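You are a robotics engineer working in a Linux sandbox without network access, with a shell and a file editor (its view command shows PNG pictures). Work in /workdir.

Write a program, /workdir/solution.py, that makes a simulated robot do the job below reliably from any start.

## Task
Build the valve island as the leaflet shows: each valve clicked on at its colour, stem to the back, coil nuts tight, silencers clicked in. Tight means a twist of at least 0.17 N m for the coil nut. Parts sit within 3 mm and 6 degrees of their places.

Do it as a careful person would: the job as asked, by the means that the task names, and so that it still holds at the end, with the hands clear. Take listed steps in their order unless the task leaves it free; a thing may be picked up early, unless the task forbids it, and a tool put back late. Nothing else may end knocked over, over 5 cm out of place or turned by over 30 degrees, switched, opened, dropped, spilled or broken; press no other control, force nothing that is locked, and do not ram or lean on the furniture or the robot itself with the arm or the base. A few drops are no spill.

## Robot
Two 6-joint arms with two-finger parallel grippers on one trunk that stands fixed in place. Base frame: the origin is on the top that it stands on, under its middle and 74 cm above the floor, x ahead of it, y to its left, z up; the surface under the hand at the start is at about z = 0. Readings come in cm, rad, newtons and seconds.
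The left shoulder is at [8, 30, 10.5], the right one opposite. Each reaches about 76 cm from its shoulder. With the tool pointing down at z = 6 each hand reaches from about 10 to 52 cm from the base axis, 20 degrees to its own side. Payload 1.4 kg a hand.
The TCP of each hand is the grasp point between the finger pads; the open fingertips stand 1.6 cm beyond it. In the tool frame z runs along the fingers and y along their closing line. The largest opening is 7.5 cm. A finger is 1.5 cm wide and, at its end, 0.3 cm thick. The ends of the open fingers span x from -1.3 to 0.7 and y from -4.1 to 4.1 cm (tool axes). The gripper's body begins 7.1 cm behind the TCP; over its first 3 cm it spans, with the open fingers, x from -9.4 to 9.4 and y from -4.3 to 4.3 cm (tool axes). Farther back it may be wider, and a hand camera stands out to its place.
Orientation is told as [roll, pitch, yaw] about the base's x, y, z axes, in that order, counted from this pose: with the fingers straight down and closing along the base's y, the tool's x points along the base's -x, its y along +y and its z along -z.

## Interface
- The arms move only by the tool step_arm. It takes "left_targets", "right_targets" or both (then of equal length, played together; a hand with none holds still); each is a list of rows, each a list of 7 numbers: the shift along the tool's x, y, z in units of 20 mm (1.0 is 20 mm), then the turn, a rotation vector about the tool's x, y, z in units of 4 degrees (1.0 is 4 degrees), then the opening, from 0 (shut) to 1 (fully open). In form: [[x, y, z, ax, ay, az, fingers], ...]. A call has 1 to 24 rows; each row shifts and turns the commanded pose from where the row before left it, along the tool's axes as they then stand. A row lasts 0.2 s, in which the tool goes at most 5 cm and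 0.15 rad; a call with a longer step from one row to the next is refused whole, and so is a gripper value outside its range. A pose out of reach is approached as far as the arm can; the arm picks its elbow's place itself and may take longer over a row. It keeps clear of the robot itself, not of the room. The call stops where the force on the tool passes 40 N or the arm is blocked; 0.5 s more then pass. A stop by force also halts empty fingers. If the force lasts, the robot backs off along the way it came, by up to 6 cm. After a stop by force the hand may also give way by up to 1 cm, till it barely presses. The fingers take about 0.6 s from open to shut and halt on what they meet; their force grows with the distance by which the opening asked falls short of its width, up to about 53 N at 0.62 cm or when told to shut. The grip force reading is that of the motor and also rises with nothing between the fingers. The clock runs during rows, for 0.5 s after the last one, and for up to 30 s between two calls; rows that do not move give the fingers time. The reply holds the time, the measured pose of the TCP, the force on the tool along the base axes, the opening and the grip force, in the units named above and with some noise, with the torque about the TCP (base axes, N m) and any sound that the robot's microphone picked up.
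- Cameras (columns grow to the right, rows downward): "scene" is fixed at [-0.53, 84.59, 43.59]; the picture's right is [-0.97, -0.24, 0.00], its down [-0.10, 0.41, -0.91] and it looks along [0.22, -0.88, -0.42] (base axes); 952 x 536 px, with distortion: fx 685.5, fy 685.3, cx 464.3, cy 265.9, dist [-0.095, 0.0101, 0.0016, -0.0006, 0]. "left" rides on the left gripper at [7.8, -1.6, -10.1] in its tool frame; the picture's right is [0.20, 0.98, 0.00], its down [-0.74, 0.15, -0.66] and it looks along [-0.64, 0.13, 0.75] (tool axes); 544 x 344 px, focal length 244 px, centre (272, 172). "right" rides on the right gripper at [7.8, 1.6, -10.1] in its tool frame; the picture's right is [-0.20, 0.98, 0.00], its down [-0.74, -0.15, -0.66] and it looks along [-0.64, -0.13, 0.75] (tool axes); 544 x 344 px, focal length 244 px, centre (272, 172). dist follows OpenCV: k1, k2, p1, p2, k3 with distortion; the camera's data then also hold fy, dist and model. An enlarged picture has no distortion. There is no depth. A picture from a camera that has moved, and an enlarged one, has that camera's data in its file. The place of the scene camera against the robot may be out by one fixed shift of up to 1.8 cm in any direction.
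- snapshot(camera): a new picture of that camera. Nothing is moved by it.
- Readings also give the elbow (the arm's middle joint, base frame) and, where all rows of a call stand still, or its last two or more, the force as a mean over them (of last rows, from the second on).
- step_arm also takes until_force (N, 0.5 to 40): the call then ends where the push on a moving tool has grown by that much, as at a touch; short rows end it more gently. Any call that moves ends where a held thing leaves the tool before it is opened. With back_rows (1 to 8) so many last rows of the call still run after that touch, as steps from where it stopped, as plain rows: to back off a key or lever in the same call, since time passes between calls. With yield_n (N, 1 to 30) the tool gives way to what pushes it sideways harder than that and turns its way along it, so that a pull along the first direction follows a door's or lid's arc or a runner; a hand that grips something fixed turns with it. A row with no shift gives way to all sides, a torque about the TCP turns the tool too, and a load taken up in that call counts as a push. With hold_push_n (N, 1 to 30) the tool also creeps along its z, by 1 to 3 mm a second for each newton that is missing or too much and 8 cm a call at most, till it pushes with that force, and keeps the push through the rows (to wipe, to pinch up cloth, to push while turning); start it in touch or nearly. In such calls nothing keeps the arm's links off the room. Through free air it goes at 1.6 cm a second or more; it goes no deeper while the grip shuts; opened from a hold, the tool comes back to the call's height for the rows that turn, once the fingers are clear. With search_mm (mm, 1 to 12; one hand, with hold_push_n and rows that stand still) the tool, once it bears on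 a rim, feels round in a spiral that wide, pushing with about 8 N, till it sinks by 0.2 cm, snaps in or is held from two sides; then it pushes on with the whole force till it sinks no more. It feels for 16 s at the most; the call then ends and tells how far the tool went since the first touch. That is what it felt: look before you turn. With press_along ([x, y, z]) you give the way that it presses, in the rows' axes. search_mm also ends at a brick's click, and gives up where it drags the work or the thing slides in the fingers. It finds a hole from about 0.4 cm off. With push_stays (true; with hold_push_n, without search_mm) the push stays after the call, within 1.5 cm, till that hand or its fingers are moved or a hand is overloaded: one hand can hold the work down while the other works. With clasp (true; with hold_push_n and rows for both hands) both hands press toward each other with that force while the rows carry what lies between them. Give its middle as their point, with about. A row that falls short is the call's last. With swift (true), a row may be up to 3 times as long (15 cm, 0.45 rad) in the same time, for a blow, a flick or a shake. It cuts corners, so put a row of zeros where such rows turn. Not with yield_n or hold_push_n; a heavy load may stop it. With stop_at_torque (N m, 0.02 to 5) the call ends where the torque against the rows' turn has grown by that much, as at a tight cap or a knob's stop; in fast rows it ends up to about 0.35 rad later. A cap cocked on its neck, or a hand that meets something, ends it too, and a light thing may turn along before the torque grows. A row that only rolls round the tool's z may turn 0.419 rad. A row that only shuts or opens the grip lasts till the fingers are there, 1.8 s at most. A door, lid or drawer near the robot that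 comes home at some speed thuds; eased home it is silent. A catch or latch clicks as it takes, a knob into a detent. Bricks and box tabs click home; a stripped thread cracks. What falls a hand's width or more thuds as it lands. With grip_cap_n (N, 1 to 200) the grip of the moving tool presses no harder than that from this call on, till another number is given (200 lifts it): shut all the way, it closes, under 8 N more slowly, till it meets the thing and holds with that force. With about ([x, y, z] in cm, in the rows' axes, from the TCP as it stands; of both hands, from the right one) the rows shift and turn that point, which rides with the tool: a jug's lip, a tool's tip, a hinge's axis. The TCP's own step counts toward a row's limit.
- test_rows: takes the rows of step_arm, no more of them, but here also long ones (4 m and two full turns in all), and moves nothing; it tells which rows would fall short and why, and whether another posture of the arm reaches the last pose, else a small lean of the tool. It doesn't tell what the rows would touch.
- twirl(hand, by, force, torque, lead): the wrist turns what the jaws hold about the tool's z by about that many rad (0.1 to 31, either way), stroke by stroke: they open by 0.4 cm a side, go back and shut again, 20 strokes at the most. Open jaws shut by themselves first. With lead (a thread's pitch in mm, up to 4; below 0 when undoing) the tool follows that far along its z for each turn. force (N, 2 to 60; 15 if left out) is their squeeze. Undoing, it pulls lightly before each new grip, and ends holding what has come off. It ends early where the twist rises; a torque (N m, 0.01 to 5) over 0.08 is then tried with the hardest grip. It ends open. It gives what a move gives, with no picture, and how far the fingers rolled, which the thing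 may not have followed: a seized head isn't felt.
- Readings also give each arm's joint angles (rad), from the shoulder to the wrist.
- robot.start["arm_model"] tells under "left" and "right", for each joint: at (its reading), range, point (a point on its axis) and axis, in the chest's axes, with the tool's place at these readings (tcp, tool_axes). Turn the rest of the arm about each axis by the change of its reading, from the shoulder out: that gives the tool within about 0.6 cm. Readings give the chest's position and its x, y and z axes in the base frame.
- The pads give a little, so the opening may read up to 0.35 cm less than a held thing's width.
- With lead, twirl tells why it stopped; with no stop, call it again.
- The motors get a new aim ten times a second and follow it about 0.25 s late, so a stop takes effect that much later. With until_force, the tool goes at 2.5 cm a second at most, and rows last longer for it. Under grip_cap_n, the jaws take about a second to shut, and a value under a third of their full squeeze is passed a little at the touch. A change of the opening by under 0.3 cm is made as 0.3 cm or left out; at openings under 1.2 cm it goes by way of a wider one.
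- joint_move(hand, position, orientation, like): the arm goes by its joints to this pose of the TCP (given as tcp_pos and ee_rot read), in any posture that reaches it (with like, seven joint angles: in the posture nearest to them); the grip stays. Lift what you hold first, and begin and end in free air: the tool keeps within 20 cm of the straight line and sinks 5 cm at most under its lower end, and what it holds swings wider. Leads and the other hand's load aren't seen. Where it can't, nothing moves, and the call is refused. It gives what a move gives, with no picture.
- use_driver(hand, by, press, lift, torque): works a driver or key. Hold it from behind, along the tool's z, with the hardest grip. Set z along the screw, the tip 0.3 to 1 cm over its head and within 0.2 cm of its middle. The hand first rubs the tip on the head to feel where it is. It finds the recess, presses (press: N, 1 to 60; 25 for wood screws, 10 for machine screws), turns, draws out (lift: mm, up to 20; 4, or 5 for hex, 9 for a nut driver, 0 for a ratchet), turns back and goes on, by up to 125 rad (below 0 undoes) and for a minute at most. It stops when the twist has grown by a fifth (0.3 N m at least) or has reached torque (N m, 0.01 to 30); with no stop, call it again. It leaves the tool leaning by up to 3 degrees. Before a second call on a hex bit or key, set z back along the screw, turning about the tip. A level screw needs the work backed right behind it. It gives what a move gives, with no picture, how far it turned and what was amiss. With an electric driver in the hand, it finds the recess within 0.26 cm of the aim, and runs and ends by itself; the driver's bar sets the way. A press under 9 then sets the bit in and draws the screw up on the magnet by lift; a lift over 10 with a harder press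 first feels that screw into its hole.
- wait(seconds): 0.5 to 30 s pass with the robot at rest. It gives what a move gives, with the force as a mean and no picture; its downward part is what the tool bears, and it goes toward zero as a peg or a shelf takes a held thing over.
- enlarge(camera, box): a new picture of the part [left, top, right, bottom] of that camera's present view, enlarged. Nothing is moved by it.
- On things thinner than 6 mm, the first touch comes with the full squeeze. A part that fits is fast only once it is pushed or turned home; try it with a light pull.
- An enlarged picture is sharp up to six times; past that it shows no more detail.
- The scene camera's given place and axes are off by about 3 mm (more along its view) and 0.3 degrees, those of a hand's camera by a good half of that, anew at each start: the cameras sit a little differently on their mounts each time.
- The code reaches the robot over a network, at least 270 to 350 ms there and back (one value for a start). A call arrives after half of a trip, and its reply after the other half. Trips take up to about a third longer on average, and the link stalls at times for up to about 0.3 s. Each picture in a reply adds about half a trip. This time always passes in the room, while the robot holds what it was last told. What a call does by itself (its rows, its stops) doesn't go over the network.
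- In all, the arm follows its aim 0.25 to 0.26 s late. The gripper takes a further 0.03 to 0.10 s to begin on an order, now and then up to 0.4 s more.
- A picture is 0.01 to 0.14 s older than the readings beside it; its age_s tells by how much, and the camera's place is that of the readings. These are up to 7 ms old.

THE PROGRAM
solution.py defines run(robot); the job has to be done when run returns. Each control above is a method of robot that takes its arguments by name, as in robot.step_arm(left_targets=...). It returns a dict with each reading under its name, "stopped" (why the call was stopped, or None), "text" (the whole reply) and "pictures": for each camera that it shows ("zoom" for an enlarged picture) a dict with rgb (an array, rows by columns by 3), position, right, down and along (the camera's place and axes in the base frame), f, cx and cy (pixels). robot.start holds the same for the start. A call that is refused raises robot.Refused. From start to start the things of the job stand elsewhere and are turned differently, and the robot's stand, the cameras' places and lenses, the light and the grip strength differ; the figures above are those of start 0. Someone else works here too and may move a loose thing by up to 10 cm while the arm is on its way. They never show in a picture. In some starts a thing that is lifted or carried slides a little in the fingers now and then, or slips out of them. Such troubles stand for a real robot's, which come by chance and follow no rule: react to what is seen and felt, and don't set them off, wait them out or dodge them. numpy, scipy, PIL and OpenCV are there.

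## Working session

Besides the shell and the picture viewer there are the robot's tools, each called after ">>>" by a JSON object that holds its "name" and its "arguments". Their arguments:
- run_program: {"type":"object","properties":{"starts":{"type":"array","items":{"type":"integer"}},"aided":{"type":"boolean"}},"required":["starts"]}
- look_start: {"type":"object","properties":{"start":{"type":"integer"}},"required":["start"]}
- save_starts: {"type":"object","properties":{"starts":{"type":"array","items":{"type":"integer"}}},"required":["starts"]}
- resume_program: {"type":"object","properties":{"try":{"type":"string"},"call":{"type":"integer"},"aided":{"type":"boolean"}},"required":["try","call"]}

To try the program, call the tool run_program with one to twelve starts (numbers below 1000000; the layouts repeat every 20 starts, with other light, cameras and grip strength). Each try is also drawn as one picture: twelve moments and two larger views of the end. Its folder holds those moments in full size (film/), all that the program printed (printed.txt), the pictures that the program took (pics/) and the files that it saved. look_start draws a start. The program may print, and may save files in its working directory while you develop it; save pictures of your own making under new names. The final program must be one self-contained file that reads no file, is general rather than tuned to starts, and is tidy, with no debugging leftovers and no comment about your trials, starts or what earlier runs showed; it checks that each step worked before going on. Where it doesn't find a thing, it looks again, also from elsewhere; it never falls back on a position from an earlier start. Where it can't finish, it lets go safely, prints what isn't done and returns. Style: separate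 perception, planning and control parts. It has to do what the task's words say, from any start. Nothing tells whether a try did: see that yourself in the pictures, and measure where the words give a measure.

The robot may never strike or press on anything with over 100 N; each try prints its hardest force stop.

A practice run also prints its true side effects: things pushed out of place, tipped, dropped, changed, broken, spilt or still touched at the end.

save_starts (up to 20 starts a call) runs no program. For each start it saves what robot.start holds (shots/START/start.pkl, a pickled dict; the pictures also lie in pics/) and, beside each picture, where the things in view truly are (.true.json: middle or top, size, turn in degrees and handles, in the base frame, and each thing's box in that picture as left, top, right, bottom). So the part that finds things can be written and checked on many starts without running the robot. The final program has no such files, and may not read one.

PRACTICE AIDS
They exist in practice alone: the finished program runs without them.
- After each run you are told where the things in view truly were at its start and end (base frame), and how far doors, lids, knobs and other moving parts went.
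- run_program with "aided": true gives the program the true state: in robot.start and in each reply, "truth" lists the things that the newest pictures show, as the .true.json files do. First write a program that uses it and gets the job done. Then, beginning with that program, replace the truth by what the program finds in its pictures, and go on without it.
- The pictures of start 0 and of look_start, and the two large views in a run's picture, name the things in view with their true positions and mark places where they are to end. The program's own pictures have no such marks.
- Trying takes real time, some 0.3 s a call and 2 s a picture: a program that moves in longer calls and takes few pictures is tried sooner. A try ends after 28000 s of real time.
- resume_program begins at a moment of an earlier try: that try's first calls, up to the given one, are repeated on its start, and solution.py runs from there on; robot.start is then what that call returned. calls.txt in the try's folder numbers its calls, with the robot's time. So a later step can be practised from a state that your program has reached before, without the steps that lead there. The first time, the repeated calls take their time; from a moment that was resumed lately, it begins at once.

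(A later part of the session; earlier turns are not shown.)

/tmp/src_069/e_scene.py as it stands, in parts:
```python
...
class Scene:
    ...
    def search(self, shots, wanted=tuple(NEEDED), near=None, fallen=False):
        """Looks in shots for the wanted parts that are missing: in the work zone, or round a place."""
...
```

```bash
cd /workdir; cmp solution.py dev/final_069.py && echo same; wc -l solution.py; ls runs | tail -25; ls runs/069_* -d | head -3 | while read d; do echo $d; ls $d; ls $d/pics | sort -n | tail -8; done
```

```text
same
2998 solution.py
066_start187
066_start188
067_start188
068_start188
068_start208
069_start189
069_start190
069_start191
069_start192
069_start193
069_start194
069_start195
069_start196
069_start197
069_start228
070_start198
070_start199
070_start200
070_start201
070_start202
070_start203
070_start204
070_start205
070_start206
070_start207
runs/069_start189
calls.txt
film
film.png
pics
printed.txt
solution.py
1015_zoom.json
1015_zoom.png
1020_zoom.json
1020_zoom.png
1033_zoom.json
1033_zoom.png
1041_left.json
1041_left.png
runs/069_start190
calls.txt
film
film.png
pics
printed.txt
solution.py
995_right.json
995_right.png
996_zoom.json
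996_zoom.png
999_right.json
999_right.png
1000_zoom.json
1000_zoom.png
runs/069_start191
calls.txt
film
film.png
pics
printed.txt
solution.py
960_zoom.json
960_zoom.png
962_zoom.json
962_zoom.png
971_zoom.json
971_zoom.png
976_right.json
976_right.png
```

```bash
cd /workdir; mkdir -p v; cat > /tmp/mont.py <<'E'
import glob,os,re
from PIL import Image, ImageDraw
ds=sorted(glob.glob('runs/069_*')+glob.glob('runs/070_*'))
tiles=[]
for d in ds:
    ps=sorted(glob.glob(d+'/pics/*.png'),key=lambda p:int(os.path.basename(p).split('_')[0]))
    hs=[p for p in ps if re.search(r'_(left|right)\.png',p)]
    im=Image.open(hs[-1]).convert('RGB').resize((476,301))
    ImageDraw.Draw(im).text((4,4),d[5:]+' '+os.path.basename(hs[-1]),fill=(255,0,0))
    tiles.append(im)
W=4
M=Image.new('RGB',(476*W,301*5))
for i,t in enumerate(tiles): M.paste(t,(476*(i%W),301*(i//W)))
M.save('v/a.png')
E
python3 /tmp/mont.py; tail -15 runs/069_start190/printed.txt; ls runs/069_start190/film
```

```text
Setback: the right arm was stopped: stopped in row 18 (right hand): the held thing left the tool; the commanded pose is now the measured one
Setback: the left arm was stopped: stopped in row 6 (left hand): the held thing left the tool; the commanded pose is now the measured one
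Setback: the coil nut is not where it was
The valve island is built.
00_0s.png
01_63s.png
02_120s.png
03_221s.png
04_345s.png
05_531s.png
06_732s.png
07_955s.png
08_1184s.png
09_1460s.png
10_1797s.png
11_2185s.png
```

View /workdir/v/a.png

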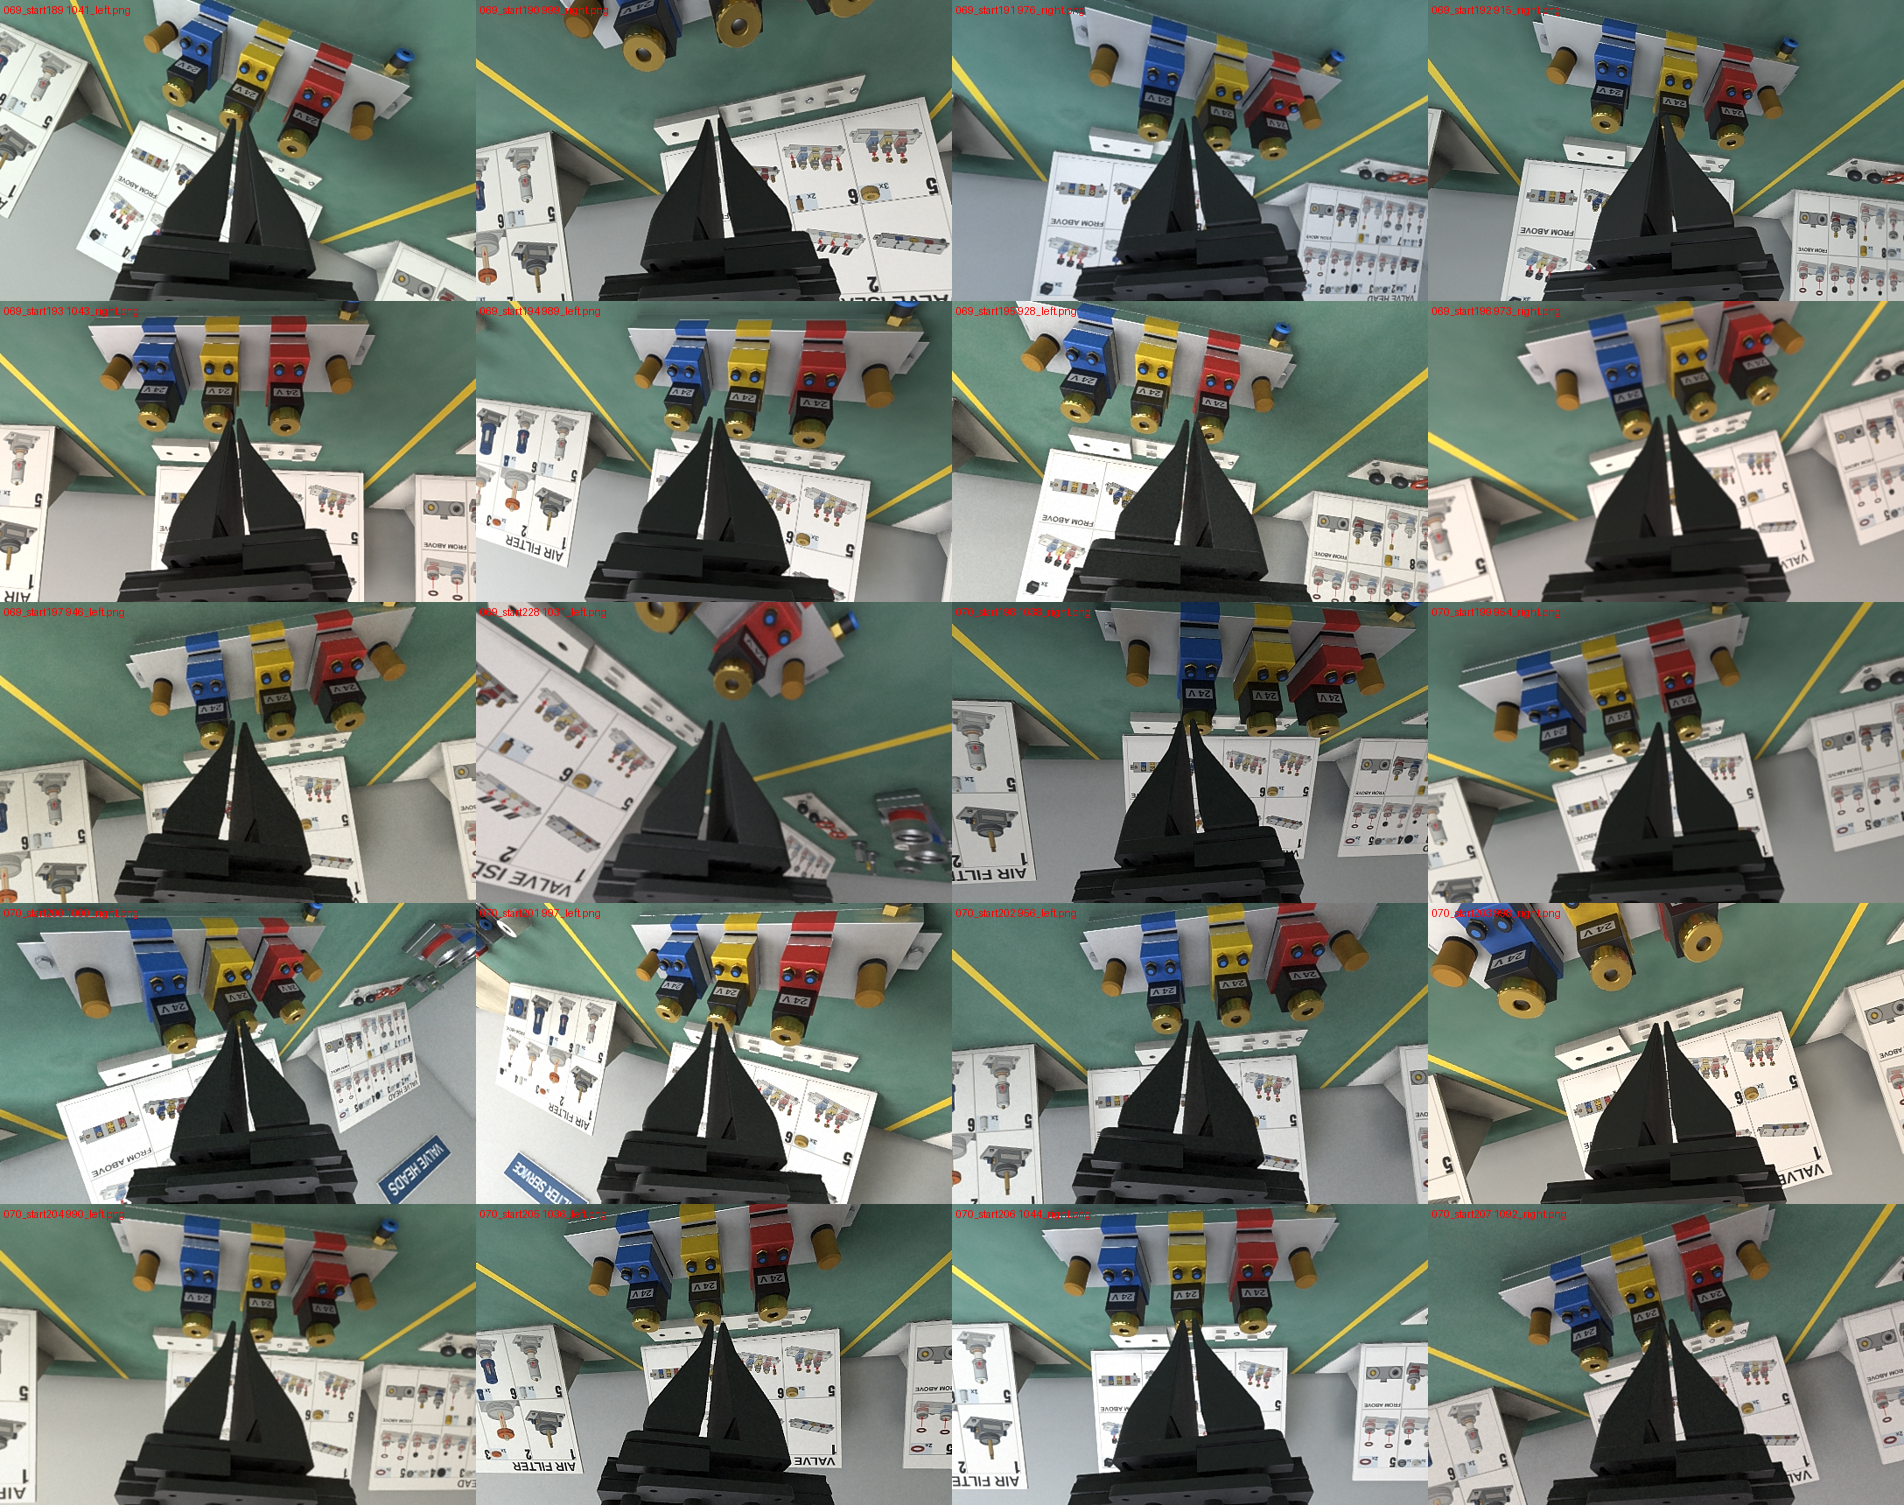

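View /workdir/runs/069_start190/film.png

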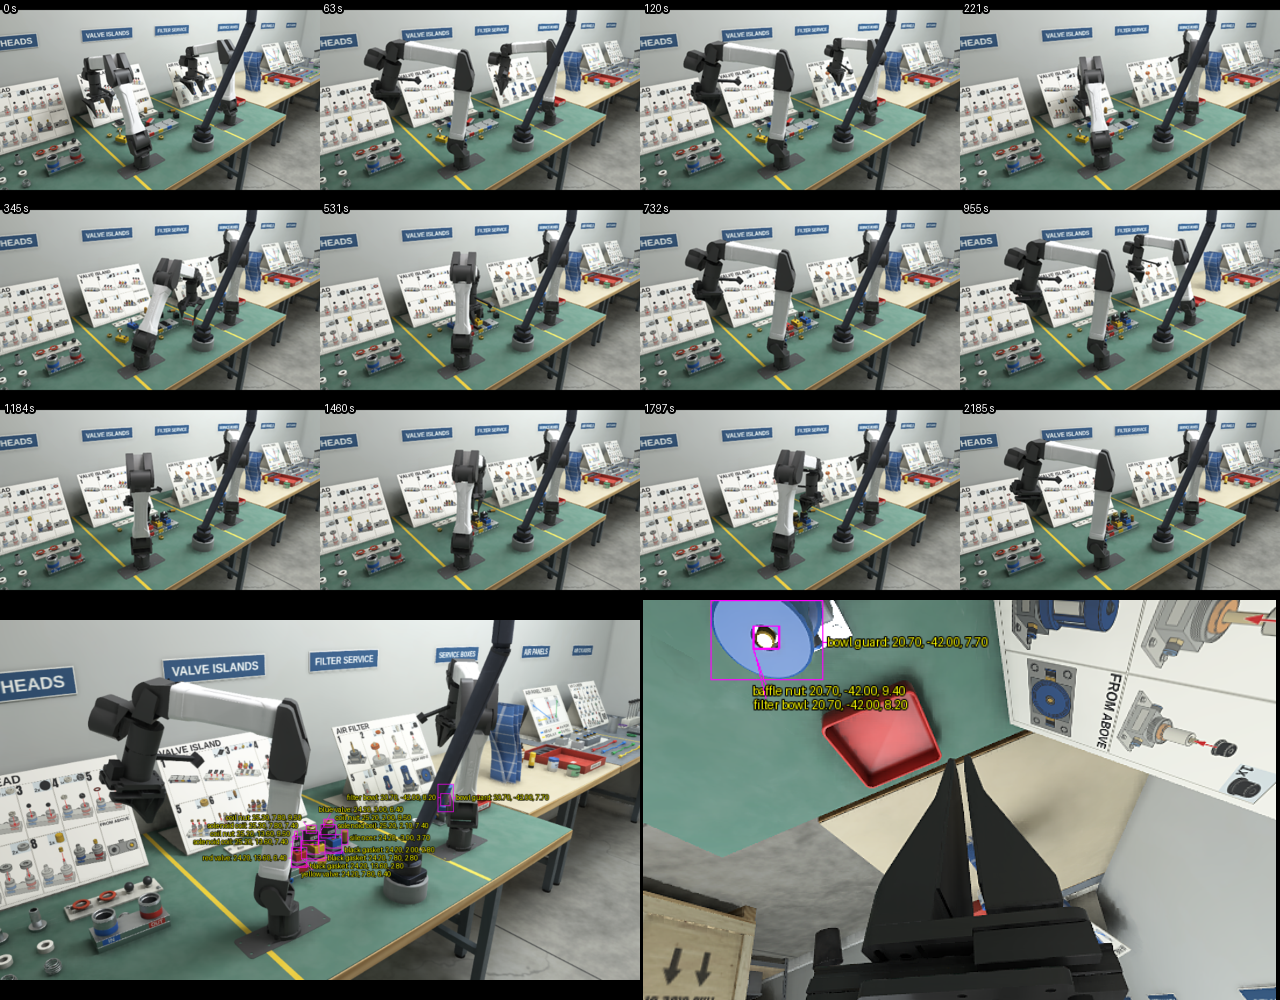

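```bash
cd /workdir; cat > /tmp/mont2.py <<'E'
import glob,os,re
from PIL import Image, ImageDraw
ds=['runs/069_start190','runs/069_start228','runs/070_start203']
N=8
M=Image.new('RGB',(476*4,301*2*len(ds)))
for k,d in enumerate(ds):
    ps=sorted(glob.glob(d+'/pics/*.png'),key=lambda p:int(os.path.basename(p).split('_')[0]))
    for i,p in enumerate(ps[-N:]):
        im=Image.open(p).convert('RGB'); im.thumbnail((476,301))
        ImageDraw.Draw(im).text((4,4),d[5:]+' '+os.path.basename(p),fill=(255,0,0))
        M.paste(im,(476*(i%4),301*(2*k+i//4)))
M.save('v/b.png')
E
python3 /tmp/mont2.py; for d in runs/069_* runs/070_*; do echo "$d: $(grep -c 'held thing left' $d/printed.txt) slips; $(tail -1 $d/printed.txt)"; cmp $d/solution.py solution.py; done
```

```text
runs/069_start189: 0 slips; The valve island is built.
runs/069_start190: 2 slips; The valve island is built.
runs/069_start191: 0 slips; The valve island is built.
runs/069_start192: 0 slips; The valve island is built.
runs/069_start193: 0 slips; The valve island is built.
runs/069_start194: 0 slips; The valve island is built.
runs/069_start195: 0 slips; The valve island is built.
runs/069_start196: 0 slips; The valve island is built.
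runs/069_start197: 0 slips; The valve island is built.
runs/069_start228: 0 slips; The valve island is built.
runs/070_start198: 0 slips; The valve island is built.
runs/070_start199: 0 slips; The valve island is built.
runs/070_start200: 1 slips; The valve island is built.
runs/070_start201: 0 slips; The valve island is built.
runs/070_start202: 0 slips; The valve island is built.
runs/070_start203: 0 slips; The valve island is built.
runs/070_start204: 1 slips; The valve island is built.
runs/070_start205: 0 slips; The valve island is built.
runs/070_start206: 0 slips; The valve island is built.
runs/070_start207: 1 slips; The valve island is built.
```

View /workdir/v/b.png

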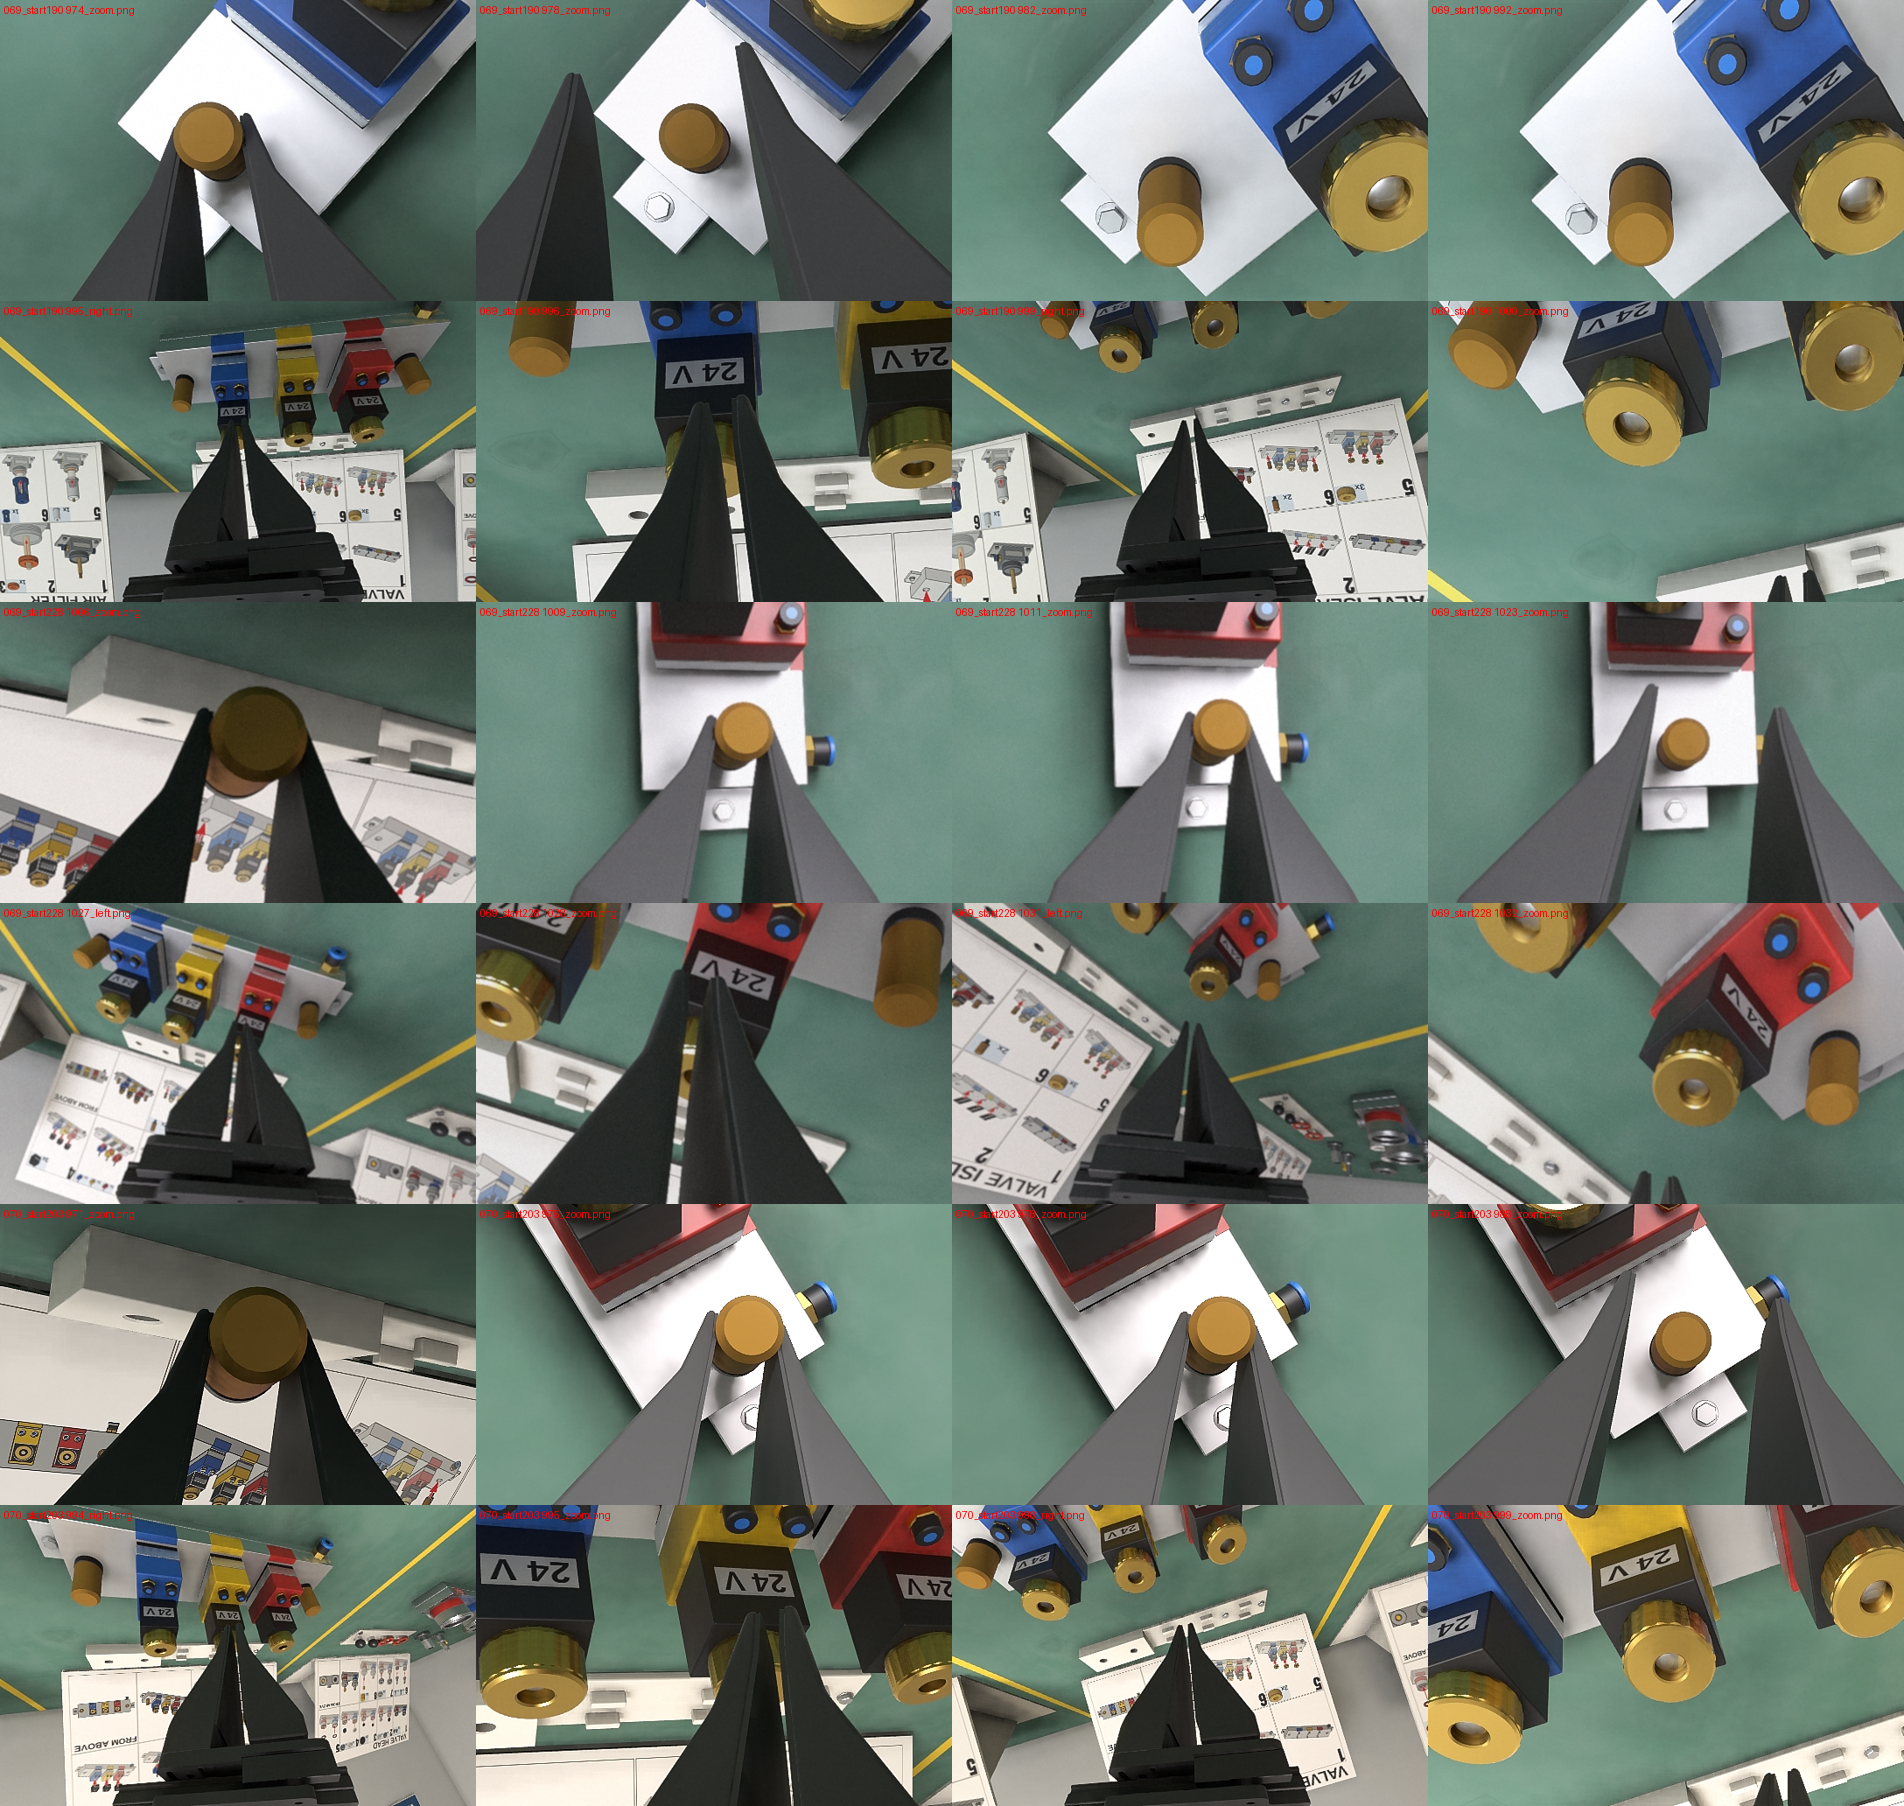

